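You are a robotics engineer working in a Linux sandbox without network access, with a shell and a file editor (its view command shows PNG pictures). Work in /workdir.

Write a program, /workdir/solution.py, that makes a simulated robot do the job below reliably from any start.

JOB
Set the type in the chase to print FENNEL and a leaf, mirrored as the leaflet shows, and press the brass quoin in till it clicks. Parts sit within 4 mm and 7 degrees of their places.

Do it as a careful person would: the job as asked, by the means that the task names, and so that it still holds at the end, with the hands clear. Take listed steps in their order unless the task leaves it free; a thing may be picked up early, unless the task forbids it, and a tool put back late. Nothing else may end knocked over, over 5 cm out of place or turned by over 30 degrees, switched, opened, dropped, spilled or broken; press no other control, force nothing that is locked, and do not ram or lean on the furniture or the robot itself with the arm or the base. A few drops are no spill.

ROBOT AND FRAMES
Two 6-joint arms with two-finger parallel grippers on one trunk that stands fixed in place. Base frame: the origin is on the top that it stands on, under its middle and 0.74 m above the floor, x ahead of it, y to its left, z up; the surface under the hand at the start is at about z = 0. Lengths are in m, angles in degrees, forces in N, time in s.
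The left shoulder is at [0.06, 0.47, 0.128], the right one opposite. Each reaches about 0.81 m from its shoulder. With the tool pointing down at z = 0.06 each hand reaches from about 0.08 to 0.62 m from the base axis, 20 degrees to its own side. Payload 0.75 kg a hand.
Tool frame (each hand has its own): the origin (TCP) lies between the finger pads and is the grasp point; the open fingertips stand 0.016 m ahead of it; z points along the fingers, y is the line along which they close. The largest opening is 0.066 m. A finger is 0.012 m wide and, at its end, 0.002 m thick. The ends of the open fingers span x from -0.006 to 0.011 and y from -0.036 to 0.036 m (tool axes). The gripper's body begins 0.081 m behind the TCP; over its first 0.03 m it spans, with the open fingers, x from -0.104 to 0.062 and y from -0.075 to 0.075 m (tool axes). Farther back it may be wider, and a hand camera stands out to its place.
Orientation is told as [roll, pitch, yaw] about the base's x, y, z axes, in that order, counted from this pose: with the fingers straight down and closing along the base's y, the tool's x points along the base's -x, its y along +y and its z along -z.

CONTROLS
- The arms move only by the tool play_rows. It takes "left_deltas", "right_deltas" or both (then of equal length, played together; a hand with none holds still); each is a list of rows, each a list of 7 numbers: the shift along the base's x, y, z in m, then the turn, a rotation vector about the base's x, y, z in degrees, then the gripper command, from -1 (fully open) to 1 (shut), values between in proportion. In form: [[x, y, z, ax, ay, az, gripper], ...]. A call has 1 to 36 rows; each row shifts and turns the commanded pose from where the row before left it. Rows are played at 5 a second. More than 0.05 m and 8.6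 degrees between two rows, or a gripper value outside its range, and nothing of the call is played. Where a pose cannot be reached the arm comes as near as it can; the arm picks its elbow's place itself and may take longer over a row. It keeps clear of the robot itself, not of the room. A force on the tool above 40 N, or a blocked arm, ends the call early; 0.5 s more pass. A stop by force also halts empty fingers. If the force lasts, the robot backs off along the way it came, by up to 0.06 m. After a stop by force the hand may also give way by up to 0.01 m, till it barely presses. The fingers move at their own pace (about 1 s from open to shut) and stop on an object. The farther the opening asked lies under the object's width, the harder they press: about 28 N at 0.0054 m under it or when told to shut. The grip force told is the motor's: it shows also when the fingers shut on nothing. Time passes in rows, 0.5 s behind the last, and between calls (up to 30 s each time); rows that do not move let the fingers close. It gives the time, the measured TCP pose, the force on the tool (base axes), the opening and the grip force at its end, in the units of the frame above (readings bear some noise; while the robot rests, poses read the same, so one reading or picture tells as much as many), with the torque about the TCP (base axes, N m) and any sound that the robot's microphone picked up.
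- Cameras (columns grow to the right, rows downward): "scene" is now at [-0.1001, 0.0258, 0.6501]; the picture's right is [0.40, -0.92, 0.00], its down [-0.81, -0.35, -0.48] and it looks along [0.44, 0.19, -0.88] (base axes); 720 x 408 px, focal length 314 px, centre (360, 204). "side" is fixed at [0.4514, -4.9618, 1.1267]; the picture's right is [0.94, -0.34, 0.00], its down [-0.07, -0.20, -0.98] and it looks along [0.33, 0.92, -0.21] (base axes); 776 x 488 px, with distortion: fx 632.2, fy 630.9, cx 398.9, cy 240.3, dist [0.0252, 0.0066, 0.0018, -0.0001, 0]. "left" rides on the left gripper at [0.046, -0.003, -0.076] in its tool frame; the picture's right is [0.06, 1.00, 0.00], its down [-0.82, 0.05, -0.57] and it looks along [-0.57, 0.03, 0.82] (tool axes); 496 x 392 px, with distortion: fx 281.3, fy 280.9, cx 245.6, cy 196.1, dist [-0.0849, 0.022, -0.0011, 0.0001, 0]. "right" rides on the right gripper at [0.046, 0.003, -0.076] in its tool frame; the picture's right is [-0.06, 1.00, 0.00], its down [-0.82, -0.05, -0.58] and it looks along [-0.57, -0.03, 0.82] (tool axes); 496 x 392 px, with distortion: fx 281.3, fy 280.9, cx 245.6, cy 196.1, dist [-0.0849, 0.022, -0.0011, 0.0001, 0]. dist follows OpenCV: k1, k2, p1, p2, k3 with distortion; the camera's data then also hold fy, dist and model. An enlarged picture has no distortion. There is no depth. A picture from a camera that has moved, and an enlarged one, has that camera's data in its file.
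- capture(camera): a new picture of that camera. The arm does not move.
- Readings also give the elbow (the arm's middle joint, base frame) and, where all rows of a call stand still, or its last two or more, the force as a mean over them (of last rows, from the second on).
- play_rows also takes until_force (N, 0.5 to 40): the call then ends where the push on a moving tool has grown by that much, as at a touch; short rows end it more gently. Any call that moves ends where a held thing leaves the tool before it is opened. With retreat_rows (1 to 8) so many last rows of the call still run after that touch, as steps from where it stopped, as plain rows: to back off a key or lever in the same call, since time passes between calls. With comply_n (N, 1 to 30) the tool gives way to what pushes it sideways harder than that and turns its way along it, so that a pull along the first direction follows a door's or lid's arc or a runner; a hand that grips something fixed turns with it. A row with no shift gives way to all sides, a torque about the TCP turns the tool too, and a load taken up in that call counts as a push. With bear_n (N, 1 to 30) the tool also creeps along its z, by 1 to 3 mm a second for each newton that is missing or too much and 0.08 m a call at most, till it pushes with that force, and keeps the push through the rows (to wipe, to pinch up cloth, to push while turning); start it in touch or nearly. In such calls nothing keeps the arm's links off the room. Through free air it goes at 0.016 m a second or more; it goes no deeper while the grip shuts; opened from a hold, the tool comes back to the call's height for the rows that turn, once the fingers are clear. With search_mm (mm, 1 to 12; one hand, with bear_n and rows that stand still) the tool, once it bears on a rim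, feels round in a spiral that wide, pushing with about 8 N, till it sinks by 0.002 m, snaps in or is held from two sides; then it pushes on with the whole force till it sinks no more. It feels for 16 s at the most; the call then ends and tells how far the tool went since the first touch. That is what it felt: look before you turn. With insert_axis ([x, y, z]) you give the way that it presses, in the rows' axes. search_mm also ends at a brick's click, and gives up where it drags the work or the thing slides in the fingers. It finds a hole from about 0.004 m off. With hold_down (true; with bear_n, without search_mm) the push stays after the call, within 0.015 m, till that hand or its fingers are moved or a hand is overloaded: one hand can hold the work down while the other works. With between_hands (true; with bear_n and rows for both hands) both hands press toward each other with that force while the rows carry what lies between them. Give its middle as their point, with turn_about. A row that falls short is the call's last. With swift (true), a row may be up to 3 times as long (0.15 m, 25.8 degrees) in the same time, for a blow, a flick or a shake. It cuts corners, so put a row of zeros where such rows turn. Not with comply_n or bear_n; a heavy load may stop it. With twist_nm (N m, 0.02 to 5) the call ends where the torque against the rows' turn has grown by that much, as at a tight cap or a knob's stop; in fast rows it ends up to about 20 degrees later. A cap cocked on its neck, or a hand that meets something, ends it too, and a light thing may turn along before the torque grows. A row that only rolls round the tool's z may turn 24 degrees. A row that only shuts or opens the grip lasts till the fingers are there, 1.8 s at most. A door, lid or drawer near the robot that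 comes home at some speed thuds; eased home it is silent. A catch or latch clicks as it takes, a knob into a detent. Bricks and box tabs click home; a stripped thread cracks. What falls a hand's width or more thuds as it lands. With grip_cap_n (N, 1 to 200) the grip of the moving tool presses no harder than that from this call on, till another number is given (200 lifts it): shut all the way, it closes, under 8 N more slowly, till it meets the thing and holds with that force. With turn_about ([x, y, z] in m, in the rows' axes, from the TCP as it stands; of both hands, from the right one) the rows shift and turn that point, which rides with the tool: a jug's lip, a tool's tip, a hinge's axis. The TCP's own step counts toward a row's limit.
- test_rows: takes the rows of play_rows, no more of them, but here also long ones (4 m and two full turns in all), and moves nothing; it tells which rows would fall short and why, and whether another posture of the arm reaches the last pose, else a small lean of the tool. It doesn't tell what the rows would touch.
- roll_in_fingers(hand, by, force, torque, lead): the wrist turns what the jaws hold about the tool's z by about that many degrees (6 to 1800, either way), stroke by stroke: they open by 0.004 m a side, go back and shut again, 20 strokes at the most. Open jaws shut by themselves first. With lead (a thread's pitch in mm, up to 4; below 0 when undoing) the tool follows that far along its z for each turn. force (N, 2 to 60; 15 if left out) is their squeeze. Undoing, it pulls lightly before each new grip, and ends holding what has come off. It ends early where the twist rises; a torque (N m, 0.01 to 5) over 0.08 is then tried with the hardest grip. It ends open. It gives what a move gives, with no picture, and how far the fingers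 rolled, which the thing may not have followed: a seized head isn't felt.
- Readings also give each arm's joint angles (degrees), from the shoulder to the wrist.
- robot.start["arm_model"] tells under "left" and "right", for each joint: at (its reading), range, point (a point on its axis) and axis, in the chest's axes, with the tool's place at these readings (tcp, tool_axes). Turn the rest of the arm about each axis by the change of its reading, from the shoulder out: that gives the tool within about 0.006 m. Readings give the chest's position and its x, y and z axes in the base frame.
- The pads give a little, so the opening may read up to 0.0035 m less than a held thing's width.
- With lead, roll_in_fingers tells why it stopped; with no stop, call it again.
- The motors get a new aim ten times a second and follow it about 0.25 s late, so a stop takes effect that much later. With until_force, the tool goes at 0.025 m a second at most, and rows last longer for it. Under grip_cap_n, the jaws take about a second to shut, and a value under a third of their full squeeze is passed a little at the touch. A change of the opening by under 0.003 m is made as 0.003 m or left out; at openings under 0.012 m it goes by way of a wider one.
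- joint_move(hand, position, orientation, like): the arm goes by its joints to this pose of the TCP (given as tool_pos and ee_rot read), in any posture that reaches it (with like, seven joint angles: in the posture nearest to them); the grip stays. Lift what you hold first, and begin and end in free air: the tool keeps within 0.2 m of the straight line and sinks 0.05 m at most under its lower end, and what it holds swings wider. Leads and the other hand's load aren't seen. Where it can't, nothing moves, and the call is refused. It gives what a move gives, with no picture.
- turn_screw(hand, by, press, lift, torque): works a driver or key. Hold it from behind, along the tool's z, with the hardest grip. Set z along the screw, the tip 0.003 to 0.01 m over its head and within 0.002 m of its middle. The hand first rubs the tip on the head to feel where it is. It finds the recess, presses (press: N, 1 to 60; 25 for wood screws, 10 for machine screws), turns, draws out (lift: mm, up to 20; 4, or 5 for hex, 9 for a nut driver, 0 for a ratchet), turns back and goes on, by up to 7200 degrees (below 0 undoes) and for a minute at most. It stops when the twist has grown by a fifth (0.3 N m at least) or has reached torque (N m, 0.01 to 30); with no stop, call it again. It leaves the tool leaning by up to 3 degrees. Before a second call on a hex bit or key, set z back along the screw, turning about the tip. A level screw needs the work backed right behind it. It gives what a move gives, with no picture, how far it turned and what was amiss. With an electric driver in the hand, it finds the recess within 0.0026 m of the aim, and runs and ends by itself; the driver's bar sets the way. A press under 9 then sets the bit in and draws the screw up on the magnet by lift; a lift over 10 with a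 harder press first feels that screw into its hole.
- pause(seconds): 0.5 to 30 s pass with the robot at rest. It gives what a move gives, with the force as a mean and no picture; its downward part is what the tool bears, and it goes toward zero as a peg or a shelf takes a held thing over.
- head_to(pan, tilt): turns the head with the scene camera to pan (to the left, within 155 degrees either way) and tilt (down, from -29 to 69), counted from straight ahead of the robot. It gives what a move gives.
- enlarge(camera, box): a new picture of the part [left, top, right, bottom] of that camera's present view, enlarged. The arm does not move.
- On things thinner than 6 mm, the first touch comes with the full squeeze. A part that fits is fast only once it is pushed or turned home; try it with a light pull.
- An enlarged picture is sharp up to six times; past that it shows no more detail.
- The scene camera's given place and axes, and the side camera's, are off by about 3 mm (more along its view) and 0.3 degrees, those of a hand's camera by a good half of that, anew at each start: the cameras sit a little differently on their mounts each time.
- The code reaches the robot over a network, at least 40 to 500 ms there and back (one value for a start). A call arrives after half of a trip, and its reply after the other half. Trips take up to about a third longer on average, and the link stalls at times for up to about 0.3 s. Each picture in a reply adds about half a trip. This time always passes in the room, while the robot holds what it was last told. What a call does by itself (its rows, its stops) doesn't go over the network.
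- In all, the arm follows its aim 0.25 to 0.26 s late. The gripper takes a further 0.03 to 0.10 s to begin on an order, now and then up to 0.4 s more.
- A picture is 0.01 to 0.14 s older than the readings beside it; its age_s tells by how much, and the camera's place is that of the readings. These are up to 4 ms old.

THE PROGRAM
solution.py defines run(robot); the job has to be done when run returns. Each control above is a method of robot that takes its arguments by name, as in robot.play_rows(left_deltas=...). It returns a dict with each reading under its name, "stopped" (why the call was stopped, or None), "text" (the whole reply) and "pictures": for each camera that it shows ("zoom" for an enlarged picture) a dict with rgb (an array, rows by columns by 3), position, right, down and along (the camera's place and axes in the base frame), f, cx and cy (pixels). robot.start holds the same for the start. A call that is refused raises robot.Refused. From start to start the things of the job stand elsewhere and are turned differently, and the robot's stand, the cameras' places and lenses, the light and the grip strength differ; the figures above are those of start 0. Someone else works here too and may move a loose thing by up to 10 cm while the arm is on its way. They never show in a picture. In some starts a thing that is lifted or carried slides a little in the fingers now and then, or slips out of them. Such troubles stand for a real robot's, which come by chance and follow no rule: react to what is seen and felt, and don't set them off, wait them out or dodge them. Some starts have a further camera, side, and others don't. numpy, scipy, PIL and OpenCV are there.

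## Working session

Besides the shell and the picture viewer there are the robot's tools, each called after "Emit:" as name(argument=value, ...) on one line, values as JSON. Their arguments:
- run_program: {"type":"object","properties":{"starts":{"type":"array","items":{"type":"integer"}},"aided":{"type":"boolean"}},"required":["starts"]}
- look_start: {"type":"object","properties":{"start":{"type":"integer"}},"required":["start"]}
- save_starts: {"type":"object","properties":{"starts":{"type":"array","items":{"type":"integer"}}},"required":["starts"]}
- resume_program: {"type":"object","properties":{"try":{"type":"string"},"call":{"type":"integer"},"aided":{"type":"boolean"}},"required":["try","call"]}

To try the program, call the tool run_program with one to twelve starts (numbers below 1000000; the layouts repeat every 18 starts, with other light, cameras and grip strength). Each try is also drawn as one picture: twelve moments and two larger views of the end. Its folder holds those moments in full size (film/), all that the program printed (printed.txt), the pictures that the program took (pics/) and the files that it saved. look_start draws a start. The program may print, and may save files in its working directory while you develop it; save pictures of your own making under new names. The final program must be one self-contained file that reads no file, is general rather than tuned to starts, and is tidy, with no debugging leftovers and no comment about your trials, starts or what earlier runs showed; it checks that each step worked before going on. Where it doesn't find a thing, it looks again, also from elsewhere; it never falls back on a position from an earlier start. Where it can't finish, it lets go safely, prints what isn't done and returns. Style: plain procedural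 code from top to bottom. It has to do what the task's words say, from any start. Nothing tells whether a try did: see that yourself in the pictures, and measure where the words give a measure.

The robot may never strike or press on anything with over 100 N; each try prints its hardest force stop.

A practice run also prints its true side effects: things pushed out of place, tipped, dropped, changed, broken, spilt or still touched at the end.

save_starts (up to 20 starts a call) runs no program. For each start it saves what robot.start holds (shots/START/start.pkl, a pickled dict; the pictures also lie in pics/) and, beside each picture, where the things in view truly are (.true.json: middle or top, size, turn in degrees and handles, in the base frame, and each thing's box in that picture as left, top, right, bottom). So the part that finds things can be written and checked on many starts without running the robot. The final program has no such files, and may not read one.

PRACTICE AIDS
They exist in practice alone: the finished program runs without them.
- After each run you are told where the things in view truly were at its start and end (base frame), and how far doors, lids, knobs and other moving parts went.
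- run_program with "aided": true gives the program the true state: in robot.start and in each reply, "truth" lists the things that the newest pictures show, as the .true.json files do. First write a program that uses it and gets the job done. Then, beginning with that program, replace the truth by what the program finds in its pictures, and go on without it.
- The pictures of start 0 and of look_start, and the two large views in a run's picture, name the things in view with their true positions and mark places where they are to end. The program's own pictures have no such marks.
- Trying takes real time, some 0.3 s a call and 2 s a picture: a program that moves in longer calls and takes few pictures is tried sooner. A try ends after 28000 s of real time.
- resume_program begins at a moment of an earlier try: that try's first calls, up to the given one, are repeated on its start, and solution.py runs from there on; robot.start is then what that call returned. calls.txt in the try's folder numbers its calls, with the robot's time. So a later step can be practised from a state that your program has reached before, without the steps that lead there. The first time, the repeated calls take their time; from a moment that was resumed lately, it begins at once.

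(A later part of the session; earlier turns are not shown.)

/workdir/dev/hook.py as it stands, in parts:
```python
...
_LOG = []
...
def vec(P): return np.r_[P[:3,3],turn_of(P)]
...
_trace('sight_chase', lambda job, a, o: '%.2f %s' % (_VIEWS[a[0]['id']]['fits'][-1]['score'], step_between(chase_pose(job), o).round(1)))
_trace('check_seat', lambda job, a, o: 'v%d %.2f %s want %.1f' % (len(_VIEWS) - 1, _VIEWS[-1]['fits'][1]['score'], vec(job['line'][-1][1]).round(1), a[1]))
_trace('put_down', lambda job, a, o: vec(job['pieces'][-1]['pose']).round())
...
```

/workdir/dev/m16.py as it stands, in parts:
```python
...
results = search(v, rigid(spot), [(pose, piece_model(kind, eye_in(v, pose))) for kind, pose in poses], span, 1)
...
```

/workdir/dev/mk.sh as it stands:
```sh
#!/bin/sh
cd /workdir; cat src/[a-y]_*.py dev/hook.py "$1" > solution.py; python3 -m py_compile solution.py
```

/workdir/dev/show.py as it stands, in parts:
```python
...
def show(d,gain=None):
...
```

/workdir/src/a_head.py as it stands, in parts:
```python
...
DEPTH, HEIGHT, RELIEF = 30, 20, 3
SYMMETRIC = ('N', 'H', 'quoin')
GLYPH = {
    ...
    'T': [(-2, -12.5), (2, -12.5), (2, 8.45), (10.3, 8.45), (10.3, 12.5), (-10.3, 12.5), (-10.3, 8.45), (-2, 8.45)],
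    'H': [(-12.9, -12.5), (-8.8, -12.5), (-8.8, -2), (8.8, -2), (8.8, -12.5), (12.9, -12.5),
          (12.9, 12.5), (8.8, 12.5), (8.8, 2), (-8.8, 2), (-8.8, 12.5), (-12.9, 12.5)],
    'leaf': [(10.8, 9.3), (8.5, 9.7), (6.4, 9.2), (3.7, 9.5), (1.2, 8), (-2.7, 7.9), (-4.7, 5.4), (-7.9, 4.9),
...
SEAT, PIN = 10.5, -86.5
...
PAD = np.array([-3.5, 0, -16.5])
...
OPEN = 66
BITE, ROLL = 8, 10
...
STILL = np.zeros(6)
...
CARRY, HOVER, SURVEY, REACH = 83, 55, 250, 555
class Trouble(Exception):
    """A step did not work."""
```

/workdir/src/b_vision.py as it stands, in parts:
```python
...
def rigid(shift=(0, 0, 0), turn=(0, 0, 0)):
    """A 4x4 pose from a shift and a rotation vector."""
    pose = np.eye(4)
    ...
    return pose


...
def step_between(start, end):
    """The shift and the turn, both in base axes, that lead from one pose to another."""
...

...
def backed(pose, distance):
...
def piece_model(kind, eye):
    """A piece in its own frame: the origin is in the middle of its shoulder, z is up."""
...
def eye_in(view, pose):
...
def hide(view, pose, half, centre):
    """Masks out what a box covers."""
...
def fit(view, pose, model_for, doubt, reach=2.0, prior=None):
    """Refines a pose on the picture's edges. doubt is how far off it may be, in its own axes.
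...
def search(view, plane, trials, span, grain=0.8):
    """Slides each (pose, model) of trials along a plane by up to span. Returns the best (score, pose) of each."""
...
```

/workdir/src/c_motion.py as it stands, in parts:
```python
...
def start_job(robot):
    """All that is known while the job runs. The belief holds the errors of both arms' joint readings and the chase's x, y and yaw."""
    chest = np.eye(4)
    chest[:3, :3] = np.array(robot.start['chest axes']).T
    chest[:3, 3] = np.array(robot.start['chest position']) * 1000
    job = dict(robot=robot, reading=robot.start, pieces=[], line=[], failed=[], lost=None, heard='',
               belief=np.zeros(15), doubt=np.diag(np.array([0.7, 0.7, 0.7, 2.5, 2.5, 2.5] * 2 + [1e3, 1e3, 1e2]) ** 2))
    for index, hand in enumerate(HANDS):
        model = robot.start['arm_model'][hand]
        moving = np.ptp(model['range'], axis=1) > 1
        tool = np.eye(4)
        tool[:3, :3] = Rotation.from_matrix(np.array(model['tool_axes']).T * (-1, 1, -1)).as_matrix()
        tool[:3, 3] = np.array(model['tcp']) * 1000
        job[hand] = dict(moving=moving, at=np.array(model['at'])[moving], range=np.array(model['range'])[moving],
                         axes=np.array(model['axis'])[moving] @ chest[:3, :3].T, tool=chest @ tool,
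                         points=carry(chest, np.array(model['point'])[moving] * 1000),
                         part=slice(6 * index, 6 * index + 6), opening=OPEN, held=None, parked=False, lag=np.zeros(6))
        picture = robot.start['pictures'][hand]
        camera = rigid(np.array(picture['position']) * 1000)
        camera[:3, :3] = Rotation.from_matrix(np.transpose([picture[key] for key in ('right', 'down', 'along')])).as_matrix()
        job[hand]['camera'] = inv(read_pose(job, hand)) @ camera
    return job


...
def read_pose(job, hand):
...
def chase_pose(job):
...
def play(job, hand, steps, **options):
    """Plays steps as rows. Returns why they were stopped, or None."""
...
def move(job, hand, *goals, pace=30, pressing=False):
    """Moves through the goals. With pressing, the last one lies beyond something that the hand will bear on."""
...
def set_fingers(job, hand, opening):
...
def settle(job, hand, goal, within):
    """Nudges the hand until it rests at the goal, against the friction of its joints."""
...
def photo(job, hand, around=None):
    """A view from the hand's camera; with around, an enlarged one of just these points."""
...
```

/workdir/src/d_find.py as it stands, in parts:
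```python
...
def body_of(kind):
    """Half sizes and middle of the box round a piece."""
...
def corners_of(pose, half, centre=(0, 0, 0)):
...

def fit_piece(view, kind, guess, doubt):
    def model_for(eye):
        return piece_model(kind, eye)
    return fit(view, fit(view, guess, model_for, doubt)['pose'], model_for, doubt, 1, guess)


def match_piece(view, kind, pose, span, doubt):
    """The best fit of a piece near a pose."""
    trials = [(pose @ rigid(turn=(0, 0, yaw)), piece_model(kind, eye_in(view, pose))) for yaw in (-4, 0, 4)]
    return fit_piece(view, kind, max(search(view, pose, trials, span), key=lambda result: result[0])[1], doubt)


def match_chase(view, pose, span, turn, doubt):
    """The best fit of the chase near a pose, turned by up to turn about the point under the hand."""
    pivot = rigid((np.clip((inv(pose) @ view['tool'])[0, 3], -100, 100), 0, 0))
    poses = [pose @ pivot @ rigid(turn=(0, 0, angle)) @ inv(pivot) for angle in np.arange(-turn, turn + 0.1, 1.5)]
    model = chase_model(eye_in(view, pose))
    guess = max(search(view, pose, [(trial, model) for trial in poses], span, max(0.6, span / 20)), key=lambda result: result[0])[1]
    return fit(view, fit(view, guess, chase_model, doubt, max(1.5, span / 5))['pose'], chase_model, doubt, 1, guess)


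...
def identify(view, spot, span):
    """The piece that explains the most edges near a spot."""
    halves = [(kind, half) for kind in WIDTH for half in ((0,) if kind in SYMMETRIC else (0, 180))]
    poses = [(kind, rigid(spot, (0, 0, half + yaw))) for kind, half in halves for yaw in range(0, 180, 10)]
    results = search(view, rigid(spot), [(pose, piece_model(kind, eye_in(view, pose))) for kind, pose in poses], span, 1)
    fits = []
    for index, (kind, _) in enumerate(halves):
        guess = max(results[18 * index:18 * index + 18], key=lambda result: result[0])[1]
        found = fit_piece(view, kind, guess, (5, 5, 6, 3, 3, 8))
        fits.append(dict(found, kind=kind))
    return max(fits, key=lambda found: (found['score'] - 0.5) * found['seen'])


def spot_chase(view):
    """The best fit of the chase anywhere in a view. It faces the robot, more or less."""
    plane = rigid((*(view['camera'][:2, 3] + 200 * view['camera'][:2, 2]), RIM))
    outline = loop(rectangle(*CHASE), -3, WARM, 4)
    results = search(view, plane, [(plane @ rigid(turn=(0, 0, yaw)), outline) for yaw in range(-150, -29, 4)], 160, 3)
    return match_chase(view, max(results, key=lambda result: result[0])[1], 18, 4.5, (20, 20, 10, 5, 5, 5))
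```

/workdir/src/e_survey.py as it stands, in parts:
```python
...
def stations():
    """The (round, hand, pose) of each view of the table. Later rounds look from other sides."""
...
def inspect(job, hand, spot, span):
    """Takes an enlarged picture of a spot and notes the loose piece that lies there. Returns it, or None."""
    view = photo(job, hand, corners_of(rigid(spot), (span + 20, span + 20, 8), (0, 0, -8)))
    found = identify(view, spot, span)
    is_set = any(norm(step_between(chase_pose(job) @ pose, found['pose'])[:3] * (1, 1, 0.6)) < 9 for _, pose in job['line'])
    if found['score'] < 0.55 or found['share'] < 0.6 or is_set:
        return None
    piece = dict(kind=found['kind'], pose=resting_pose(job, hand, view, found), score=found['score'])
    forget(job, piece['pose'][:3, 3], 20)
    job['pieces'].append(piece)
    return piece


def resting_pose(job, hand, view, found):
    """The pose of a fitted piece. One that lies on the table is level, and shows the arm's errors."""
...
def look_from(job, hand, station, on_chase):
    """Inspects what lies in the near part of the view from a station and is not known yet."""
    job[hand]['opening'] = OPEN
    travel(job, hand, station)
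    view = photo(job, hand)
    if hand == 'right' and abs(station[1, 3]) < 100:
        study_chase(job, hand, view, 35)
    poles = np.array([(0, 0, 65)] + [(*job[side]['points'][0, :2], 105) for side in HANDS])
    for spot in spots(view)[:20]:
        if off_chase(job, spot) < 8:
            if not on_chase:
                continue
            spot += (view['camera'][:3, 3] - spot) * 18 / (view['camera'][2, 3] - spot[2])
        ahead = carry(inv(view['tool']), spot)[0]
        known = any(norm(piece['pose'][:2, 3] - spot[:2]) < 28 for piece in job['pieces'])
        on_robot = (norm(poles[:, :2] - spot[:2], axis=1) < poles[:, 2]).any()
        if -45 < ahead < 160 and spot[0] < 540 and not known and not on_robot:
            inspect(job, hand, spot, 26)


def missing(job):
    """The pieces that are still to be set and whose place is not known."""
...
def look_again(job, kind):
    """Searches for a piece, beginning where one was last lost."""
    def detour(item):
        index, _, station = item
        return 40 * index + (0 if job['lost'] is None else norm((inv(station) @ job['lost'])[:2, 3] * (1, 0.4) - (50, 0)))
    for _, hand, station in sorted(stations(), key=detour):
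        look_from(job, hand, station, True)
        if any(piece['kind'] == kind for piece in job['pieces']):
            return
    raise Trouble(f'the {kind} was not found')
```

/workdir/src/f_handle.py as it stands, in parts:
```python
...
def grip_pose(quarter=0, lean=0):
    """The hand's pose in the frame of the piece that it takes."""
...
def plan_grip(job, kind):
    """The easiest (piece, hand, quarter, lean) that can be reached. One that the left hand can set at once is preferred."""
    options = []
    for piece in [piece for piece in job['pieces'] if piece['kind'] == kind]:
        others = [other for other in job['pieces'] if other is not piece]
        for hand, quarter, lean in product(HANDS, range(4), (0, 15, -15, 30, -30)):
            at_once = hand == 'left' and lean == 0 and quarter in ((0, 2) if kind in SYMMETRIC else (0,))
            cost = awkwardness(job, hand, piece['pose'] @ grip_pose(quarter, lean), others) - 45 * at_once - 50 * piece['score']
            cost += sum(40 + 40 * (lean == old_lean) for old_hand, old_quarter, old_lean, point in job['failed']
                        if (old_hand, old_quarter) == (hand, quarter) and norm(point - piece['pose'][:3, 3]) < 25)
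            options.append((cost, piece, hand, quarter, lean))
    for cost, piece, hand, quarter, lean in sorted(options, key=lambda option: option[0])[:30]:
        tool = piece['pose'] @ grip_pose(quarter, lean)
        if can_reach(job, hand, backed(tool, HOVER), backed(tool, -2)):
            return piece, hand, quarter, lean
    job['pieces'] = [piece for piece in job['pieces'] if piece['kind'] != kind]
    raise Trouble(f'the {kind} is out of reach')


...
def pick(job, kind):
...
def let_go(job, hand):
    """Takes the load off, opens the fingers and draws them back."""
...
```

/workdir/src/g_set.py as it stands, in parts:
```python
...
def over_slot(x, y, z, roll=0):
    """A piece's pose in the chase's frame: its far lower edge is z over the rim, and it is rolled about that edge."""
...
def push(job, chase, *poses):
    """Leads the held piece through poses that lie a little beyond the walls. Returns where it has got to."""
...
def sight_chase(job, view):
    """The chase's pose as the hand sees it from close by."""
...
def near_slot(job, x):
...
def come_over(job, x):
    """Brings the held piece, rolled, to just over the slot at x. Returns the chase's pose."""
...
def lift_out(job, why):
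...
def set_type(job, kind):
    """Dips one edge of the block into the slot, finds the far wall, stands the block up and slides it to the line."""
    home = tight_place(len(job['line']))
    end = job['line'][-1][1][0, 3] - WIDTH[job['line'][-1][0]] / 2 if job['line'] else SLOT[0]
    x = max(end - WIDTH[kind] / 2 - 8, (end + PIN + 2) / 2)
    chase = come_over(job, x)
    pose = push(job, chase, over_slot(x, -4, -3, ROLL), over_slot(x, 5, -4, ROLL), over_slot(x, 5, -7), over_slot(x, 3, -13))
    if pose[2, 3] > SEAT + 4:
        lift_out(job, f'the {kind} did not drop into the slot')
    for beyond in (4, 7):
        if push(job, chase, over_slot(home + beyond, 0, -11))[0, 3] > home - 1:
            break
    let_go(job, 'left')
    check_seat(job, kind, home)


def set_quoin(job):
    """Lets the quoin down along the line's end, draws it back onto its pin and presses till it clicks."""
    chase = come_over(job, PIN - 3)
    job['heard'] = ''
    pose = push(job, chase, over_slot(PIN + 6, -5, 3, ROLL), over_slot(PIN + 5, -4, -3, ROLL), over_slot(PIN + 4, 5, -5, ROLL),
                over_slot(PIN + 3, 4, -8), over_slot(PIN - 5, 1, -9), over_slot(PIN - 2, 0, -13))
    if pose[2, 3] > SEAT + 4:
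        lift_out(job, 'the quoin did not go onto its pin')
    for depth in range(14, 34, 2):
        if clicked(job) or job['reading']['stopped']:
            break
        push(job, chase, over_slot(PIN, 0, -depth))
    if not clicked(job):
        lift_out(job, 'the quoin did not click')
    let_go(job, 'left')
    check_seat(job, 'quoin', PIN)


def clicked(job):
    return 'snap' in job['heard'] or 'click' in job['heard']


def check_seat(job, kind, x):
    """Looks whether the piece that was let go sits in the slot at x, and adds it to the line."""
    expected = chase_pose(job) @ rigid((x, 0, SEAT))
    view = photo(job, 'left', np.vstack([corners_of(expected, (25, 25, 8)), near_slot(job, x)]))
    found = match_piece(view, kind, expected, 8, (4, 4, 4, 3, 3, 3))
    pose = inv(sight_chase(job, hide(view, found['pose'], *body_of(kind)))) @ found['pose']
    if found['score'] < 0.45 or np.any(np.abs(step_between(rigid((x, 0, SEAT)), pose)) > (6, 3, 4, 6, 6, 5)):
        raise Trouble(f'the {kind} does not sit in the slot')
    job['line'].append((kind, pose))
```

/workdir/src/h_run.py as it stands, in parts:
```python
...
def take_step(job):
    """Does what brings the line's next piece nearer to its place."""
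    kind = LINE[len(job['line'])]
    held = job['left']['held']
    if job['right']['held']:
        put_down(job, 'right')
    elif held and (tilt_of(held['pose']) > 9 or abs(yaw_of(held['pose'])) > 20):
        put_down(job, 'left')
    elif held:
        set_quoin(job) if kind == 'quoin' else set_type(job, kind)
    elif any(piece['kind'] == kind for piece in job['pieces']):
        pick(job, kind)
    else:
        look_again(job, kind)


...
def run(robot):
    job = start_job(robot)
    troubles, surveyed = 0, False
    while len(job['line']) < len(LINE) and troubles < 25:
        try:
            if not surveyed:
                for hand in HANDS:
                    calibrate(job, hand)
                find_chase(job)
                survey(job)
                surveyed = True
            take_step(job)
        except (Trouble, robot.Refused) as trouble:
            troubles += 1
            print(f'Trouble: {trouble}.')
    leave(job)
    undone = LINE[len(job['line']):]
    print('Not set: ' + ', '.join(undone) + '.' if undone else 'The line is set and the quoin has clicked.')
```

```bash
cd /workdir && python3 - <<'E'
import re
def sub(path, old, new):
    s=open(path).read(); assert s.count(old)==1,(path,old,s.count(old)); open(path,'w').write(s.replace(old,new))
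sub('src/a_head.py',"SYMMETRIC = ('N', 'H', 'quoin')","SYMMETRIC = ('N', 'quoin')")
sub('src/a_head.py',"""(-8.8, -2), (8.8, -2), (8.8, -12.5), (12.9, -12.5),
          (12.9, 12.5), (8.8, 12.5), (8.8, 2), (-8.8, 2),""","""(-8.8, -1.55), (8.8, -1.55), (8.8, -12.5), (12.9, -12.5),
          (12.9, 12.5), (8.8, 12.5), (8.8, 2.5), (-8.8, 2.5),""")
sub('src/d_find.py','''def fit_piece(view, kind, guess, doubt):
    def model_for(eye):
        return piece_model(kind, eye)
    return fit(view, fit(view, guess, model_for, doubt)['pose'], model_for, doubt, 1, guess)


def match_piece(view, kind, pose, span, doubt):
    """The best fit of a piece near a pose."""
    trials = [(pose @ rigid(turn=(0, 0, yaw)), piece_model(kind, eye_in(view, pose))) for yaw in (-4, 0, 4)]
    return fit_piece(view, kind, max(search(view, pose, trials, span), key=lambda result: result[0])[1], doubt)
''','''def best_of(results):
    return max(results, key=lambda result: result[0])[1]


def match_piece(view, kind, pose, span, doubt):
    """The best fit of a piece near a pose."""
    def model_for(eye):
        return piece_model(kind, eye)
    trials = [(pose @ rigid(turn=(0, 0, yaw)), model_for(eye_in(view, pose))) for yaw in (-7, -3.5, 0, 3.5, 7)]
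    guess = best_of(search(view, pose, trials, span, 0.6))
    return dict(fit(view, fit(view, guess, model_for, doubt)['pose'], model_for, doubt, 1, guess), kind=kind)
''')
sub('src/d_find.py',"guess = max(search(view, pose, [(trial, model) for trial in poses], span, max(0.6, span / 20)), key=lambda result: result[0])[1]","guess = best_of(search(view, pose, [(trial, model) for trial in poses], span, max(0.6, span / 20)))")
sub('src/d_find.py','''    fits = []
    for index, (kind, _) in enumerate(halves):
        guess = max(results[18 * index:18 * index + 18], key=lambda result: result[0])[1]
        found = fit_piece(view, kind, guess, (5, 5, 6, 3, 3, 8))
        fits.append(dict(found, kind=kind))
''','''    fits = [match_piece(view, kind, best_of(results[18 * index:18 * index + 18]), 3, (5, 5, 6, 3, 3, 8))
            for index, (kind, _) in enumerate(halves)]
''')
sub('src/d_find.py',"max(results, key=lambda result: result[0])[1], 18","best_of(results), 18")

sub('src/e_survey.py',"""    piece = dict(kind=found['kind'], pose=resting_pose(job, hand, view, found), score=found['score'])
""","""    piece = dict(kind=found['kind'], pose=resting_pose(job, hand, view, found), score=found['score'] * found['share'] ** 0.5)
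""")
sub('src/e_survey.py',"known = any(norm(piece['pose'][:2, 3] - spot[:2]) < 28 for piece in job['pieces'])","known = any(norm(piece['pose'][:2, 3] - spot[:2]) < 28 for piece in job['pieces'] if piece['score'] > 0.68)")
sub('src/e_survey.py','''    for _, hand, station in sorted(stations(), key=detour):
        look_from(job, hand, station, True)
        if any(piece['kind'] == kind for piece in job['pieces']):
            return
    raise''','''    for count, (_, hand, station) in enumerate(sorted(stations(), key=detour)):
        if count == 6:
            # It may have been taken for another piece.
            job['pieces'] = [dict(piece, score=min(0.6, piece['score'])) for piece in job['pieces']]
        look_from(job, hand, station, True)
        if kind not in missing(job):
            return
    job['vain searches'] += 1
    raise''')
sub('src/c_motion.py',"lost=None, heard='',\n","lost=None, heard='', vain_searches=0,\n")
sub('src/e_survey.py',"job['vain searches']","job['vain_searches']")
sub('src/h_run.py','''    elif any(piece['kind'] == kind for piece in job['pieces']):
        pick(job, kind)
    else:
        look_again(job, kind)
''','''    elif kind in missing(job):
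        look_again(job, kind)
    else:
        pick(job, kind)
''')
sub('src/h_run.py',"and troubles < 25:","and troubles < 25 and job['vain_searches'] < 2:")

s=open('src/g_set.py').read()
s=s[:s.index("    let_go(job, 'left')\n    check_seat(job, kind, home)")]+'''    let_go(job, 'left')
    job['line'].append((kind, check_seat(job, kind, home)[0]))


def set_quoin(job):
    """Lets the quoin down along the line's end, draws it back onto its pin and presses it home."""
    chase = come_over(job, PIN - 3)
    job['heard'] = ''
    pose = push(job, chase, over_slot(PIN + 6, -5, 3, ROLL), over_slot(PIN + 5, -4, -3, ROLL), over_slot(PIN + 4, 5, -5, ROLL),
                over_slot(PIN + 3, 4, -8), over_slot(PIN - 5, 1, -9), over_slot(PIN - 2, 0, -13))
    if pose[2, 3] > SEAT + 4:
        lift_out(job, 'the quoin did not go onto its pin')
    let_go(job, 'left')
    pose, chase = check_seat(job, 'quoin', PIN)
    for force in (15, 22, 30, 30):
        if not clicked(job):
            press(job, chase @ rigid(pose[:3, 3]), force)
    if not clicked(job):
        job['pieces'].append(dict(kind='quoin', pose=chase @ pose, score=1))
        raise Trouble('the quoin did not click')
    job['left']['opening'] = OPEN
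    move(job, 'left', backed(chase @ rigid(pose[:3, 3]) @ grip_pose(), HOVER))
    job['line'].append(('quoin', check_seat(job, 'quoin', PIN)[0]))


def clicked(job):
    return 'snap' in job['heard'] or 'click' in job['heard']


def press(job, top, force):
    """Presses down on a point with the tips of the shut fingers, and lifts them again."""
    touch = top @ rigid(-PAD)
    set_fingers(job, 'left', 0)
    settle(job, 'left', backed(touch, 8), 1.5)
    move(job, 'left', backed(touch, -3), pace=3, pressing=True)
    play(job, 'left', [STILL] * 15, bear_n=force)
    job['left']['lag'] = np.zeros(6)
    move(job, 'left', backed(touch, 20))


def check_seat(job, kind, x):
    """Looks whether the piece that was let go sits in the slot at x. Returns its pose in the chase, and the chase's."""
    seat = rigid((x, 0, SEAT))
    for attempt, shift in enumerate(((0, 0, 0), (-30, 0, 30), (-10, -25, 50))):
        expected = chase_pose(job) @ seat
        if attempt:
            job['left']['opening'] = OPEN
            move(job, 'left', expected @ rigid(shift) @ backed(grip_pose(), HOVER))
        view = photo(job, 'left', np.vstack([corners_of(expected, (25, 25, 8)), near_slot(job, x)]))
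        found = match_piece(view, kind, expected, 8, (4, 4, 4, 3, 3, 3))
        chase = sight_chase(job, hide(view, found['pose'], *body_of(kind)))
        pose = inv(chase) @ found['pose']
        if found['score'] > 0.45 and np.all(np.abs(step_between(seat, pose)) < (6, 3, 4.5, 6, 6, 5)):
            return pose, chase
    raise Trouble(f'the {kind} does not sit in the slot')
'''
open('src/g_set.py','w').write(s)
sub('dev/full.py',"vec(job['line'][-1][1]).round(1), a[1]))","vec(o[0]).round(1), a[1]))\n_trace('press', lambda job, a, o: '%s %s' % (a[1], [(vec(inv(a[0]) @ read_pose(dict(reading=l['out']), 'left')).round(1), l['out']['left_wrist_force']) for l in _LOG[-3:-1]]))")
sub('src/f_handle.py',"""        others = [other for other in job['pieces'] if other is not piece]
""","""        others = [other for other in job['pieces'] if other is not piece] + [dict(pose=chase_pose(job) @ pose) for _, pose in job['line']]
""")
E
sh dev/mk.sh dev/full.py && echo built
```

```text
builtTraceback (most recent call last):
  File "<stdin>", line 129, in <module>
  File "<stdin>", line 3, in sub
AssertionError: ('dev/full.py', "vec(job['line'][-1][1]).round(1), a[1]))", 0)
```

Emit:
run_program(starts=[11,8,2,10,15,4])

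```text
start 11: the program ran to its end; ended at 116 s after 76 calls; force stops 0; side effects: none; picture: runs/016_start11/film.png
truly, at the start (base frame, m): leaf ornament block middle [0.127, 0.355, 0.012], turned 121.0 degrees; letter l block middle [0.258, -0.15, 0.012], turned -71.0 degrees; letter e block middle [0.329, -0.109, 0.012], turned -17.0 degrees; letter n block middle [0.391, 0.104, 0.012], turned -145.0 degrees; letter n block middle [0.418, 0.201, 0.012], turned -10.0 degrees; letter e block middle [0.052, 0.075, 0.012], turned -25.0 degrees; letter f block middle [0.301, 0.315, 0.012], turned -83.0 degrees; brass quoin middle [0.158, 0.053, 0.01], turned -104.0 degrees; yard calathea middle [0.673, -0.505, 0.095], turned -111.0 degrees; letter t block middle [0.37, 0.17, 0.012], turned -90.0 degrees; leaflet middle [0.612, 0.166, 0.133], turned -108.0 degrees; type chase middle [0.275, 0.1, 0.011], turned -90.0 degrees
truly, at the end (base frame, m): leaf ornament block middle [0.127, 0.355, 0.012], turned 121.0 degrees; letter l block middle [0.258, -0.15, 0.012], turned -71.0 degrees; letter e block middle [0.329, -0.109, 0.012], turned -17.0 degrees; letter n block middle [0.391, 0.104, 0.012], turned -145.0 degrees; letter n block middle [0.418, 0.201, 0.012], turned -10.0 degrees; letter e block middle [0.052, 0.075, 0.012], turned -25.0 degrees; letter f block middle [0.275, 0.012, 0.023], turned -91.0 degrees; brass quoin middle [0.158, 0.053, 0.01], turned -104.0 degrees; type chase middle [0.275, 0.1, 0.011], turned -90.0 degrees; letter h block middle [0.37, 0.03, 0.012], turned -90.0 degrees; letter t block middle [0.37, 0.17, 0.012], turned -90.0 degrees; leaflet middle [0.612, 0.166, 0.133], turned -108.0 degrees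; yard calathea middle [0.673, -0.505, 0.095], turned -111.0 degrees
......................................................................................................................................................
......................................................................................................................................................
......................................................................................................................................................
......................................................................................................................................................
......................................................................................................................................................
......................................................................................................................................................
......................................................................................................................................................
......................................................................................................................................................
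Traceback (most recent call last):
  File "solution.py", line 1129, in run
    try: main(rec)
         ~~~~^^^^^
  File "solution.py", line 1162, in main
    try: _run(robot)
         ~~~~^^^^^^^
  File "solution.py", line 1089, in run
    take_step(job)
    ~~~~~~~~~^^^^^
  File "solution.py", line 1061, in take_step
    set_quoin(job) if kind == 'quoin' else set_type(job, kind)
                                           ~~~~~~~~^^^^^^^^^^^
  File "solution.py", line 994, in set_type
    job['line'].append((kind, check_seat(job, kind, home)[0]))
                              ~~~~~~~~~~^^^^^^^^^^^^^^^^^
  File "solution.py", line 1149, in g
    print('  [%d] %s' % (job['robot'].n, name), *[x for x in a if isinstance(x, str)], show(job, a, out)); return out
                                                                                       ~~~~^^^^^^^^^^^^^
  File "solution.py", line 1155, in <lambda>
    _trace('check_seat', lambda job, a, o: 'v%d %.2f %s want %.1f' % (len(_VIEWS) - 1, _VIEWS[-1]['fits'][1]['score'], vec(job['line'][-1][1]).round(1), a[1]))
                                                                                                                           ~~~~~~~~~~~^^^^
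IndexError: list index out of range

calls 76 views 38 cpu 15 clock [115.5]

start 8: the program ran to its end; ended at 127 s after 76 calls; force stops 0; side effects: none; picture: runs/016_start8/film.png
truly, at the start (base frame, m): leaf ornament block middle [0.124, 0.354, 0.012], turned -68.0 degrees; letter l block middle [0.092, 0.014, 0.012], turned -107.0 degrees; letter e block middle [0.312, 0.111, 0.012], turned -179.0 degrees; letter n block middle [0.377, 0.387, 0.012], turned -98.0 degrees; letter n block middle [0.403, 0.269, 0.012], turned 53.0 degrees; letter e block middle [0.099, -0.132, 0.012], turned -143.0 degrees; letter f block middle [0.134, 0.135, 0.012], turned 26.0 degrees; brass quoin middle [0.306, -0.12, 0.01], turned 72.0 degrees; yard calathea middle [0.623, -0.505, 0.095], turned -111.0 degrees; letter t block middle [0.32, 0.17, 0.012], turned -90.0 degrees; leaflet middle [0.586, 0.182, 0.133], turned -95.0 degrees
truly, at the end (base frame, m): leaf ornament block middle [0.124, 0.354, 0.012], turned -68.0 degrees; letter l block middle [0.092, 0.014, 0.012], turned -107.0 degrees; letter e block middle [0.312, 0.111, 0.012], turned -179.0 degrees; letter n block middle [0.377, 0.387, 0.012], turned -98.0 degrees; letter n block middle [0.403, 0.269, 0.012], turned 53.0 degrees; letter e block middle [0.099, -0.132, 0.012], turned -143.0 degrees; letter f block middle [0.225, 0.012, 0.023], turned -90.0 degrees; brass quoin middle [0.306, -0.12, 0.01], turned 72.0 degrees; type chase middle [0.225, 0.1, 0.011], turned -90.0 degrees; letter h block middle [0.32, 0.03, 0.012], turned -90.0 degrees; letter t block middle [0.32, 0.17, 0.012], turned -90.0 degrees; yard calathea middle [0.623, -0.505, 0.095], turned -111.0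 degrees; leaflet middle [0.586, 0.182, 0.133], turned -95.0 degrees
......................................................................................................................................................
......................................................................................................................................................
......................................................................................................................................................
......................................................................................................................................................
......................................................................................................................................................
......................................................................................................................................................
......................................................................................................................................................
......................................................................................................................................................
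Traceback (most recent call last):
  File "solution.py", line 1129, in run
    try: main(rec)
         ~~~~^^^^^
  File "solution.py", line 1162, in main
    try: _run(robot)
         ~~~~^^^^^^^
  File "solution.py", line 1089, in run
    take_step(job)
    ~~~~~~~~~^^^^^
  File "solution.py", line 1061, in take_step
    set_quoin(job) if kind == 'quoin' else set_type(job, kind)
                                           ~~~~~~~~^^^^^^^^^^^
  File "solution.py", line 994, in set_type
    job['line'].append((kind, check_seat(job, kind, home)[0]))
                              ~~~~~~~~~~^^^^^^^^^^^^^^^^^
  File "solution.py", line 1149, in g
    print('  [%d] %s' % (job['robot'].n, name), *[x for x in a if isinstance(x, str)], show(job, a, out)); return out
                                                                                       ~~~~^^^^^^^^^^^^^
  File "solution.py", line 1155, in <lambda>
    _trace('check_seat', lambda job, a, o: 'v%d %.2f %s want %.1f' % (len(_VIEWS) - 1, _VIEWS[-1]['fits'][1]['score'], vec(job['line'][-1][1]).round(1), a[1]))
                                                                                                                           ~~~~~~~~~~~^^^^
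IndexError: list index out of range

calls 76 views 40 cpu 16 clock [126.7]

start 2: the program ran to its end; ended at 156 s after 91 calls; force stops 0; side effects: none; picture: runs/016_start2/film.png
truly, at the start (base frame, m): leaf ornament block middle [0.2, 0.437, 0.012], turned 141.0 degrees; letter l block middle [0.084, 0.06, 0.012], turned 63.0 degrees; letter e block middle [0.34, 0.015, 0.012], turned -107.0 degrees; letter n block middle [0.083, 0.287, 0.012], turned -96.0 degrees; letter n block middle [0.33, 0.248, 0.012], turned -154.0 degrees; letter e block middle [0.348, -0.098, 0.012], turned -53.0 degrees; letter f block middle [0.09, 0.121, 0.012], turned -154.0 degrees; brass quoin middle [0.111, -0.175, 0.01], turned 142.0 degrees; yard calathea middle [0.573, -0.505, 0.095], turned -111.0 degrees; leaflet middle [0.504, 0.235, 0.133], turned -84.0 degrees; yard fern middle [0.58, 0.7, 0.1], turned -178.0 degrees; letter t block middle [0.27, 0.17, 0.012], turned -90.0 degrees
truly, at the end (base frame, m): leaf ornament block middle [0.2, 0.437, 0.012], turned 141.0 degrees; letter l block middle [0.084, 0.06, 0.012], turned 63.0 degrees; letter e block middle [0.34, 0.015, 0.012], turned -107.0 degrees; letter n block middle [0.083, 0.287, 0.012], turned -96.0 degrees; letter n block middle [0.33, 0.248, 0.012], turned -154.0 degrees; letter e block middle [0.348, -0.098, 0.012], turned -53.0 degrees; letter f block middle [0.175, 0.012, 0.023], turned -90.0 degrees; brass quoin middle [0.111, -0.175, 0.01], turned 142.0 degrees; type chase middle [0.175, 0.1, 0.011], turned -90.0 degrees; letter h block middle [0.27, 0.03, 0.012], turned -90.0 degrees; letter t block middle [0.27, 0.17, 0.012], turned -90.0 degrees; yard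 calathea middle [0.573, -0.505, 0.095], turned -111.0 degrees; leaflet middle [0.504, 0.235, 0.133], turned -84.0 degrees
......................................................................................................................................................
......................................................................................................................................................
......................................................................................................................................................
......................................................................................................................................................
......................................................................................................................................................
......................................................................................................................................................
......................................................................................................................................................
......................................................................................................................................................
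Traceback (most recent call last):
  File "solution.py", line 1129, in run
    try: main(rec)
         ~~~~^^^^^
  File "solution.py", line 1162, in main
    try: _run(robot)
         ~~~~^^^^^^^
  File "solution.py", line 1089, in run
    take_step(job)
    ~~~~~~~~~^^^^^
  File "solution.py", line 1061, in take_step
    set_quoin(job) if kind == 'quoin' else set_type(job, kind)
                                           ~~~~~~~~^^^^^^^^^^^
  File "solution.py", line 994, in set_type
    job['line'].append((kind, check_seat(job, kind, home)[0]))
                              ~~~~~~~~~~^^^^^^^^^^^^^^^^^
  File "solution.py", line 1149, in g
    print('  [%d] %s' % (job['robot'].n, name), *[x for x in a if isinstance(x, str)], show(job, a, out)); return out
                                                                                       ~~~~^^^^^^^^^^^^^
  File "solution.py", line 1155, in <lambda>
    _trace('check_seat', lambda job, a, o: 'v%d %.2f %s want %.1f' % (len(_VIEWS) - 1, _VIEWS[-1]['fits'][1]['score'], vec(job['line'][-1][1]).round(1), a[1]))
                                                                                                                           ~~~~~~~~~~~^^^^
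IndexError: list index out of range

calls 91 views 54 cpu 25 clock [155.0]

start 10: the program ran to its end; ended at 242 s after 157 calls; force stops 0; side effects: none; picture: runs/016_start10/film.png
truly, at the start (base frame, m): leaf ornament block middle [0.327, 0.083, 0.012], turned -149.0 degrees; letter l block middle [0.209, -0.191, 0.012], turned -46.0 degrees; letter e block middle [0.26, -0.228, 0.012], turned 27.0 degrees; letter n block middle [0.01, 0.118, 0.012], turned -79.0 degrees; letter n block middle [0.08, 0.014, 0.012], turned -148.0 degrees; letter e block middle [0.055, -0.255, 0.012], turned 169.0 degrees; letter f block middle [0.051, 0.215, 0.012], turned -66.0 degrees; brass quoin middle [0.317, -0.054, 0.01], turned 31.0 degrees; letter h block middle [0.27, 0.03, 0.012], turned -90.0 degrees; letter t block middle [0.27, 0.17, 0.012], turned -90.0 degrees; leaflet middle [0.518, 0.156, 0.133], turned -74.0 degrees; type chase middle [0.175, 0.1, 0.011], turned -90.0 degrees
truly, at the end (base frame, m): leaf ornament block middle [0.327, 0.083, 0.012], turned -149.0 degrees; letter l block middle [0.209, -0.191, 0.012], turned -46.0 degrees; letter e block middle [0.26, -0.228, 0.012], turned 27.0 degrees; letter n block middle [0.01, 0.118, 0.012], turned -79.0 degrees; letter n block middle [0.08, 0.014, 0.012], turned -148.0 degrees; letter e block middle [0.055, -0.255, 0.012], turned 169.0 degrees; letter f block middle [0.175, 0.012, 0.023], turned -90.0 degrees; brass quoin middle [0.317, -0.054, 0.01], turned 31.0 degrees; type chase middle [0.175, 0.1, 0.011], turned -90.0 degrees; letter h block middle [0.27, 0.03, 0.012], turned -90.0 degrees; letter t block middle [0.27, 0.17, 0.012], turned -90.0 degrees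; yard calathea middle [0.573, -0.505, 0.095], turned -111.0 degrees; leaflet middle [0.518, 0.156, 0.133], turned -74.0 degrees
.....................................................................................................................................................
......................................................................................................................................................
......................................................................................................................................................
......................................................................................................................................................
......................................................................................................................................................
......................................................................................................................................................
......................................................................................................................................................
......................................................................................................................................................
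Traceback (most recent call last):
  File "solution.py", line 1129, in run
    try: main(rec)
         ~~~~^^^^^
  File "solution.py", line 1162, in main
    try: _run(robot)
         ~~~~^^^^^^^
  File "solution.py", line 1089, in run
    take_step(job)
    ~~~~~~~~~^^^^^
  File "solution.py", line 1061, in take_step
    set_quoin(job) if kind == 'quoin' else set_type(job, kind)
                                           ~~~~~~~~^^^^^^^^^^^
  File "solution.py", line 994, in set_type
    job['line'].append((kind, check_seat(job, kind, home)[0]))
                              ~~~~~~~~~~^^^^^^^^^^^^^^^^^
  File "solution.py", line 1149, in g
    print('  [%d] %s' % (job['robot'].n, name), *[x for x in a if isinstance(x, str)], show(job, a, out)); return out
                                                                                       ~~~~^^^^^^^^^^^^^
  File "solution.py", line 1155, in <lambda>
    _trace('check_seat', lambda job, a, o: 'v%d %.2f %s want %.1f' % (len(_VIEWS) - 1, _VIEWS[-1]['fits'][1]['score'], vec(job['line'][-1][1]).round(1), a[1]))
                                                                                                                           ~~~~~~~~~~~^^^^
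IndexError: list index out of range

calls 157 views 95 cpu 41 clock [241.9]

start 15: the program ran to its end; ended at 128 s after 93 calls; force stops 0; side effects: none; picture: runs/016_start15/film.png
truly, at the start (base frame, m): leaf ornament block middle [0.101, 0.086, 0.012], turned 121.0 degrees; letter l block middle [0.25, -0.202, 0.012], turned 84.0 degrees; letter e block middle [0.234, -0.354, 0.012], turned 21.0 degrees; letter n block middle [0.273, 0.207, 0.012], turned -84.0 degrees; letter n block middle [0.036, 0.256, 0.012], turned 172.0 degrees; letter e block middle [0.028, -0.094, 0.012], turned -173.0 degrees; letter f block middle [0.374, 0.026, 0.012], turned 80.0 degrees; brass quoin middle [0.427, -0.011, 0.01], turned -125.0 degrees; letter h block middle [0.32, -0.02, 0.012], turned -90.0 degrees; leaflet middle [0.569, 0.139, 0.133], turned -92.0 degrees; letter t block middle [0.32, 0.12, 0.012], turned -90.0 degrees; type chase middle [0.225, 0.05, 0.011], turned -90.0 degrees
truly, at the end (base frame, m): leaf ornament block middle [0.101, 0.086, 0.012], turned 121.0 degrees; letter l block middle [0.25, -0.202, 0.012], turned 84.0 degrees; letter e block middle [0.234, -0.354, 0.012], turned 21.0 degrees; letter n block middle [0.273, 0.207, 0.012], turned -84.0 degrees; letter n block middle [0.036, 0.256, 0.012], turned 172.0 degrees; letter e block middle [0.028, -0.094, 0.012], turned -173.0 degrees; letter f block middle [0.225, -0.038, 0.023], turned -90.0 degrees; brass quoin middle [0.427, -0.011, 0.01], turned -125.0 degrees; type chase middle [0.225, 0.05, 0.011], turned -90.0 degrees; letter h block middle [0.32, -0.02, 0.012], turned -90.0 degrees; letter t block middle [0.32, 0.12, 0.012], turned -90.0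 degrees; leaflet middle [0.569, 0.139, 0.133], turned -92.0 degrees; yard calathea middle [0.623, -0.555, 0.095], turned -111.0 degrees
......................................................................................................................................................
......................................................................................................................................................
......................................................................................................................................................
......................................................................................................................................................
......................................................................................................................................................
......................................................................................................................................................
......................................................................................................................................................
......................................................................................................................................................
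Traceback (most recent call last):
  File "solution.py", line 1129, in run
    try: main(rec)
         ~~~~^^^^^
  File "solution.py", line 1162, in main
    try: _run(robot)
         ~~~~^^^^^^^
  File "solution.py", line 1089, in run
    take_step(job)
    ~~~~~~~~~^^^^^
  File "solution.py", line 1061, in take_step
    set_quoin(job) if kind == 'quoin' else set_type(job, kind)
                                           ~~~~~~~~^^^^^^^^^^^
  File "solution.py", line 994, in set_type
    job['line'].append((kind, check_seat(job, kind, home)[0]))
                              ~~~~~~~~~~^^^^^^^^^^^^^^^^^
  File "solution.py", line 1149, in g
    print('  [%d] %s' % (job['robot'].n, name), *[x for x in a if isinstance(x, str)], show(job, a, out)); return out
                                                                                       ~~~~^^^^^^^^^^^^^
  File "solution.py", line 1155, in <lambda>
    _trace('check_seat', lambda job, a, o: 'v%d %.2f %s want %.1f' % (len(_VIEWS) - 1, _VIEWS[-1]['fits'][1]['score'], vec(job['line'][-1][1]).round(1), a[1]))
                                                                                                                           ~~~~~~~~~~~^^^^
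IndexError: list index out of range

calls 93 views 46 cpu 20 clock [127.7]

start 4: the program ran to its end; ended at 138 s after 91 calls; force stops 0; side effects: none; picture: runs/016_start4/film.png
truly, at the start (base frame, m): leaf ornament block middle [0.066, 0.143, 0.012], turned 42.0 degrees; letter l block middle [0.083, 0.053, 0.012], turned 18.0 degrees; letter e block middle [0.273, 0.08, 0.012], turned 108.0 degrees; letter n block middle [0.208, 0.265, 0.012], turned 83.0 degrees; letter n block middle [0.271, 0.217, 0.012], turned 23.0 degrees; letter e block middle [0.18, -0.275, 0.012], turned -75.0 degrees; letter f block middle [0.154, 0.262, 0.012], turned 57.0 degrees; brass quoin middle [0.035, -0.096, 0.01], turned 37.0 degrees; yard calathea middle [0.573, -0.505, 0.095], turned -111.0 degrees; letter t block middle [0.27, 0.17, 0.012], turned -90.0 degrees; leaflet middle [0.514, 0.141, 0.133], turned -106.0 degrees; type chase middle [0.175, 0.1, 0.011], turned -90.0 degrees; letter h block middle [0.27, 0.03, 0.012], turned -90.0 degrees
truly, at the end (base frame, m): leaf ornament block middle [0.066, 0.143, 0.012], turned 42.0 degrees; letter l block middle [0.083, 0.053, 0.012], turned 18.0 degrees; letter e block middle [0.273, 0.08, 0.012], turned 108.0 degrees; letter n block middle [0.208, 0.265, 0.012], turned 83.0 degrees; letter n block middle [0.271, 0.217, 0.012], turned 23.0 degrees; letter e block middle [0.18, -0.275, 0.012], turned -75.0 degrees; letter f block middle [0.175, 0.012, 0.023], turned -90.0 degrees; brass quoin middle [0.035, -0.096, 0.01], turned 37.0 degrees; type chase middle [0.175, 0.1, 0.011], turned -90.0 degrees; letter h block middle [0.27, 0.03, 0.012], turned -90.0 degrees; letter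 t block middle [0.27, 0.17, 0.012], turned -90.0 degrees; yard calathea middle [0.573, -0.505, 0.095], turned -111.0 degrees; leaflet middle [0.514, 0.141, 0.133], turned -106.0 degrees
......................................................................................................................................................
......................................................................................................................................................
......................................................................................................................................................
......................................................................................................................................................
......................................................................................................................................................
......................................................................................................................................................
......................................................................................................................................................
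......................................................................................................................................................
Traceback (most recent call last):
  File "solution.py", line 1129, in run
    try: main(rec)
         ~~~~^^^^^
  File "solution.py", line 1162, in main
    try: _run(robot)
         ~~~~^^^^^^^
  File "solution.py", line 1089, in run
    take_step(job)
    ~~~~~~~~~^^^^^
  File "solution.py", line 1061, in take_step
    set_quoin(job) if kind == 'quoin' else set_type(job, kind)
                                           ~~~~~~~~^^^^^^^^^^^
  File "solution.py", line 994, in set_type
    job['line'].append((kind, check_seat(job, kind, home)[0]))
                              ~~~~~~~~~~^^^^^^^^^^^^^^^^^
  File "solution.py", line 1149, in g
    print('  [%d] %s' % (job['robot'].n, name), *[x for x in a if isinstance(x, str)], show(job, a, out)); return out
                                                                                       ~~~~^^^^^^^^^^^^^
  File "solution.py", line 1155, in <lambda>
    _trace('check_seat', lambda job, a, o: 'v%d %.2f %s want %.1f' % (len(_VIEWS) - 1, _VIEWS[-1]['fits'][1]['score'], vec(job['line'][-1][1]).round(1), a[1]))
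                                                                                                                           ~~~~~~~~~~~^^^^
IndexError: list index out of range

calls 91 views 55 cpu 26 clock [137.7]
```

```bash
cd /workdir && cat > dev/sub.py <<'E'
def sub(path, old, new):
    s=open(path).read(); assert s.count(old)==1,(path,old,s.count(old)); open(path,'w').write(s.replace(old,new))
E
python3 - <<'E'
exec(open('dev/sub.py').read())
sub('dev/hook.py',"vec(job['line'][-1][1]).round(1), a[1]))","vec(o[0]).round(1), a[1]))\n_trace('press', lambda job, a, o: '%s %s' % (a[1], [(vec(inv(a[0]) @ read_pose(dict(reading=l['out']), 'left')).round(1), l['out']['left_wrist_force']) for l in _LOG[-3:-1]]))")
sub('dev/hook.py',"""        print('  [%d] %s' % (job['robot'].n, name), *[x for x in a if isinstance(x, str)], show(job, a, out)); return out""","""        try: print('  [%d] %s' % (job['robot'].n, name), *[x for x in a if isinstance(x, str)], show(job, a, out))
        except Exception as e: print('  trace failed', name, repr(e))
        return out""")
sub('src/f_handle.py',"""        others = [other for other in job['pieces'] if other is not piece]
""","""        others = [other for other in job['pieces'] if other is not piece] + [dict(pose=chase_pose(job) @ pose) for _, pose in job['line']]
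""")
print('ok')
E
sh dev/mk.sh dev/full.py && echo built; cat dev/full.py; grep -v '^\.\.\.' runs/016_start10/printed.txt | head -75 | cut -c1-150
```

```text
ok
built
_run = run
def main(robot):
    try: _run(robot)
    finally: print(('.' * 150 + '\n') * 14, end='')
run = _wrap(main)
   v8 ident H 0.80 1.00 [263.5  25.1  17.5   0.2   0.8 -91.8] off 11
   v9 ident N 0.67 1.00 [73.7 15.8 21.4 -0.7  1.4 30.5] off 17
   v10 ident F 0.28 1.00 [ 482.7   40.4   20.8    3.9   -2.8 -167.5] off 22
   v11 ident quoin 0.90 1.00 [310.1 -59.6  17.6   0.1  -0.8  29.3] off 17
   v12 ident leaf 0.85 1.00 [ 322.1   77.5   20.4   -0.2    0.3 -151. ] off 14
   v13 ident F 0.31 1.00 [517.7 -22.3  20.7   0.9  -1.   14.4] off 28
   v15 ident T 0.79 1.00 [266.8 164.7  22.2  -0.9   1.3 -91.8] off 8
   v16 ident quoin 0.40 1.00 [467.7  87.6  20.9  -0.3   1.3  70. ] off 8
   v17 ident F 0.38 1.00 [ 462.4  142.7   19.1    0.7   -2.4 -176.9] off 25
   v18 ident quoin 0.33 1.00 [462.4 127.9  19.9  -0.9   0.5   5.4] off 4
   v19 ident F 0.47 0.81 [  6.4 116.3  18.7  -0.8  -2.1 -79.6] off 29
   v21 ident F 0.74 1.00 [ 46.5 216.2  16.4   0.2  -0.3 -66.8] off 23
   v22 ident quoin 0.30 1.00 [414.7 273.   21.6  -1.7   0.4  78.3] off 14
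   v23 ident quoin 0.23 1.00 [468.7 213.2  19.9   0.1  -0.2  71.4] off 11
   v24 ident L 0.35 1.00 [ 524.4  221.2   19.7    0.1   -0.5 -107.5] off 2
   v25 ident quoin 0.48 1.00 [454.4 325.   21.1  -0.1   0.1  97.1] off 10
   v26 ident quoin 0.41 1.00 [421.1 246.3  17.8   0.6  -0.    6.7] off 23
   v28 ident quoin 0.29 0.79 [437.6 328.6  18.1   0.7   0.9 103.3] off 28
   v29 ident leaf 0.54 0.57 [387.8 310.7  18.7  -0.6  -0.2 -76.2] off 28
   v30 ident T 0.29 1.00 [528.2 359.1  21.1   0.7  -0.8 -75.9] off 30
   v32 ident L 0.41 1.00 [160.4 502.6  19.7   0.5   3.5  -1.9] off 17
   v33 ident quoin 0.27 1.00 [295.1 556.3  18.8  -0.5  -2.6  -0.9] off 17
   v35 ident E 0.78 1.00 [ 266.9 -248.1   10.5   -4.5   -1.5   27.8] off 15
   v36 ident E 0.78 1.00 [ 248.8 -220.9   20.3   -0.4   -0.1   28.2] off 38
   v37 ident L 0.30 1.00 [ 461.4 -362.8   18.3    0.1   -1.     1.6] off 24
   v39 ident E 0.62 1.00 [  42.3 -250.8   17.7    0.     1.1  170.1] off 25
   v40 ident L 0.80 1.00 [ 196.7 -183.4   19.4   -0.1    1.5  -44.9] off 20
   v41 ident quoin 0.20 0.85 [ 438.9 -340.3   20.2   -0.5    0.4   90.2] off 28
   v43 ident F 0.41 0.41 [482.1 -56.1  21.3  -0.2  -0.9 -73.7] off 18
   v45 ident N 0.52 1.00 [64.7 18.6 18.1 -0.1  0.7 33.6] off 20
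   v46 ident L 0.37 1.00 [ 508.3   -7.4   16.6    1.    -0.3 -163.5] off 21
   v47 ident leaf 0.32 1.00 [ 486.2  -73.    21.3   -0.5   -5.  -169. ] off 19
   v49 ident L 0.43 1.00 [ 483.   199.6   16.1    3.2    1.6 -175.3] off 21
   v50 ident quoin 0.32 1.00 [481.6  40.5  23.   -1.1  -1.7  13.2] off 13
   v52 ident L 0.34 1.00 [ 427.9  259.5   19.1   -0.7    3.9 -172.8] off 23
   v53 ident quoin 0.48 1.00 [421.4 256.3  22.3  -1.   -3.6   4.1] off 17
   v55 ident quoin 0.49 1.00 [422.  245.6  20.1  -1.7  -2.    4.5] off 27
   v56 ident quoin 0.44 1.00 [387.4 316.6  21.4   0.1  -0.2  99.7] off 21
   v58 ident F 0.30 1.00 [438.3 330.1  20.7   0.1  -0.1 103.9] off 25
   v59 ident quoin 0.43 1.00 [386.2 314.4  19.4  -0.6  -0.5  77.7] off 24
   v60 ident leaf 0.35 1.00 [144.1 201.6  20.4   0.1  -2.7 177.6] off 28
   v63 ident quoin 0.27 1.00 [ 369.8 -593.5   19.6   -0.1    0.1   42.3] off 29
   v64 ident leaf 0.30 1.00 [ 394.6 -582.9   19.9    0.6   -0.2  132.2] off 28
   v69 ident N 0.70 1.00 [73.9 15.3 19.7 -1.3  2.4 30.8] off 17
   v72 ident quoin 0.96 0.38 [326.   81.8  20.1  -0.   -1.5  29.1] off 28
   v74 ident T 0.31 1.00 [135.7 531.   22.6   0.7   0.5 -47.5] off 25
   v75 ident L 0.34 1.00 [416.4 241.   19.5   0.3  -0.3   8. ] off 29
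   v76 ident leaf 0.27 0.94 [389.1 315.6  19.9   1.7  -0.4  14.2] off 24
   v78 ident leaf 0.43 1.00 [382.4 316.8  22.4   1.4  -0.5 -75.9] off 24
   v79 ident quoin 0.17 1.00 [209.8 560.5  19.3  -0.4   1.1 100.4] off 11
   v81 ident quoin 0.19 1.00 [ 123.3 -527.6   19.     0.3   -0.3  135.6] off 30
   v84 ident leaf 0.29 0.33 [  52.4 -250.1   19.2    1.     0.8   -7.2] off 23
   v87 ident N 0.80 1.00 [  8.  120.5  15.   -0.3  -0.4  99.1] off 25
   v88 ident F 0.33 1.00 [464.5  46.7  17.3  -0.1  -2.9  13.9] off 10
   v89 ident L 0.40 0.72 [ 465.4  127.4   20.9   -3.4   -2.7 -172.7] off 14
  [134] survey [  0.   -0.2   0.    1.9  -0.1   4.2   0.   -0.1  -0.1   4.1   0.8   0.1 169.4  96.2 -91.7] missing []
  [135] plan_grip F left q0 lean 0 at [ 46. 216. -67.]
   v90 ident F 0.83 1.00 [ 48.1 213.1  18.4  -0.2   0.3 -67.7] off 4
   v91 ident F 0.78 1.00 [ 47.9 212.9  19.2   0.    0.1 -67.6] off 0
  [147] look_in_hand left v92 0.76 [-3.7  0.2 -8.6  0.2  0.2  0. ]
  [147] pick F 
  [149] look_in_hand left v93 0.83 [-3.9  0.3 -8.5  0.1 -0.3  0.1]
  [149] sight_chase 0.72 [ 2.8 -0.  -0.2 -0.3  0.3 -0.1]
  [152] push [79.1  0.5 10.6 -0.2 -0.1  0.1] F [0.4, -4.9, 12.1]
  [153] push [87.8 -0.1 10.7 -0.2  0.5  0.1] F [-3.1, 17.3, 0.3]
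  [157] sight_chase 0.82 [ 2.8  0.4  0.5 -0.   0.3  0. ]
Traceback (most recent call last):
  File "solution.py", line 1129, in run
    try: main(rec)
         ~~~~^^^^^
  File "solution.py", line 1162, in main
    try: _run(robot)
         ~~~~^^^^^^^
  File "solution.py", line 1089, in run
    take_step(job)
```

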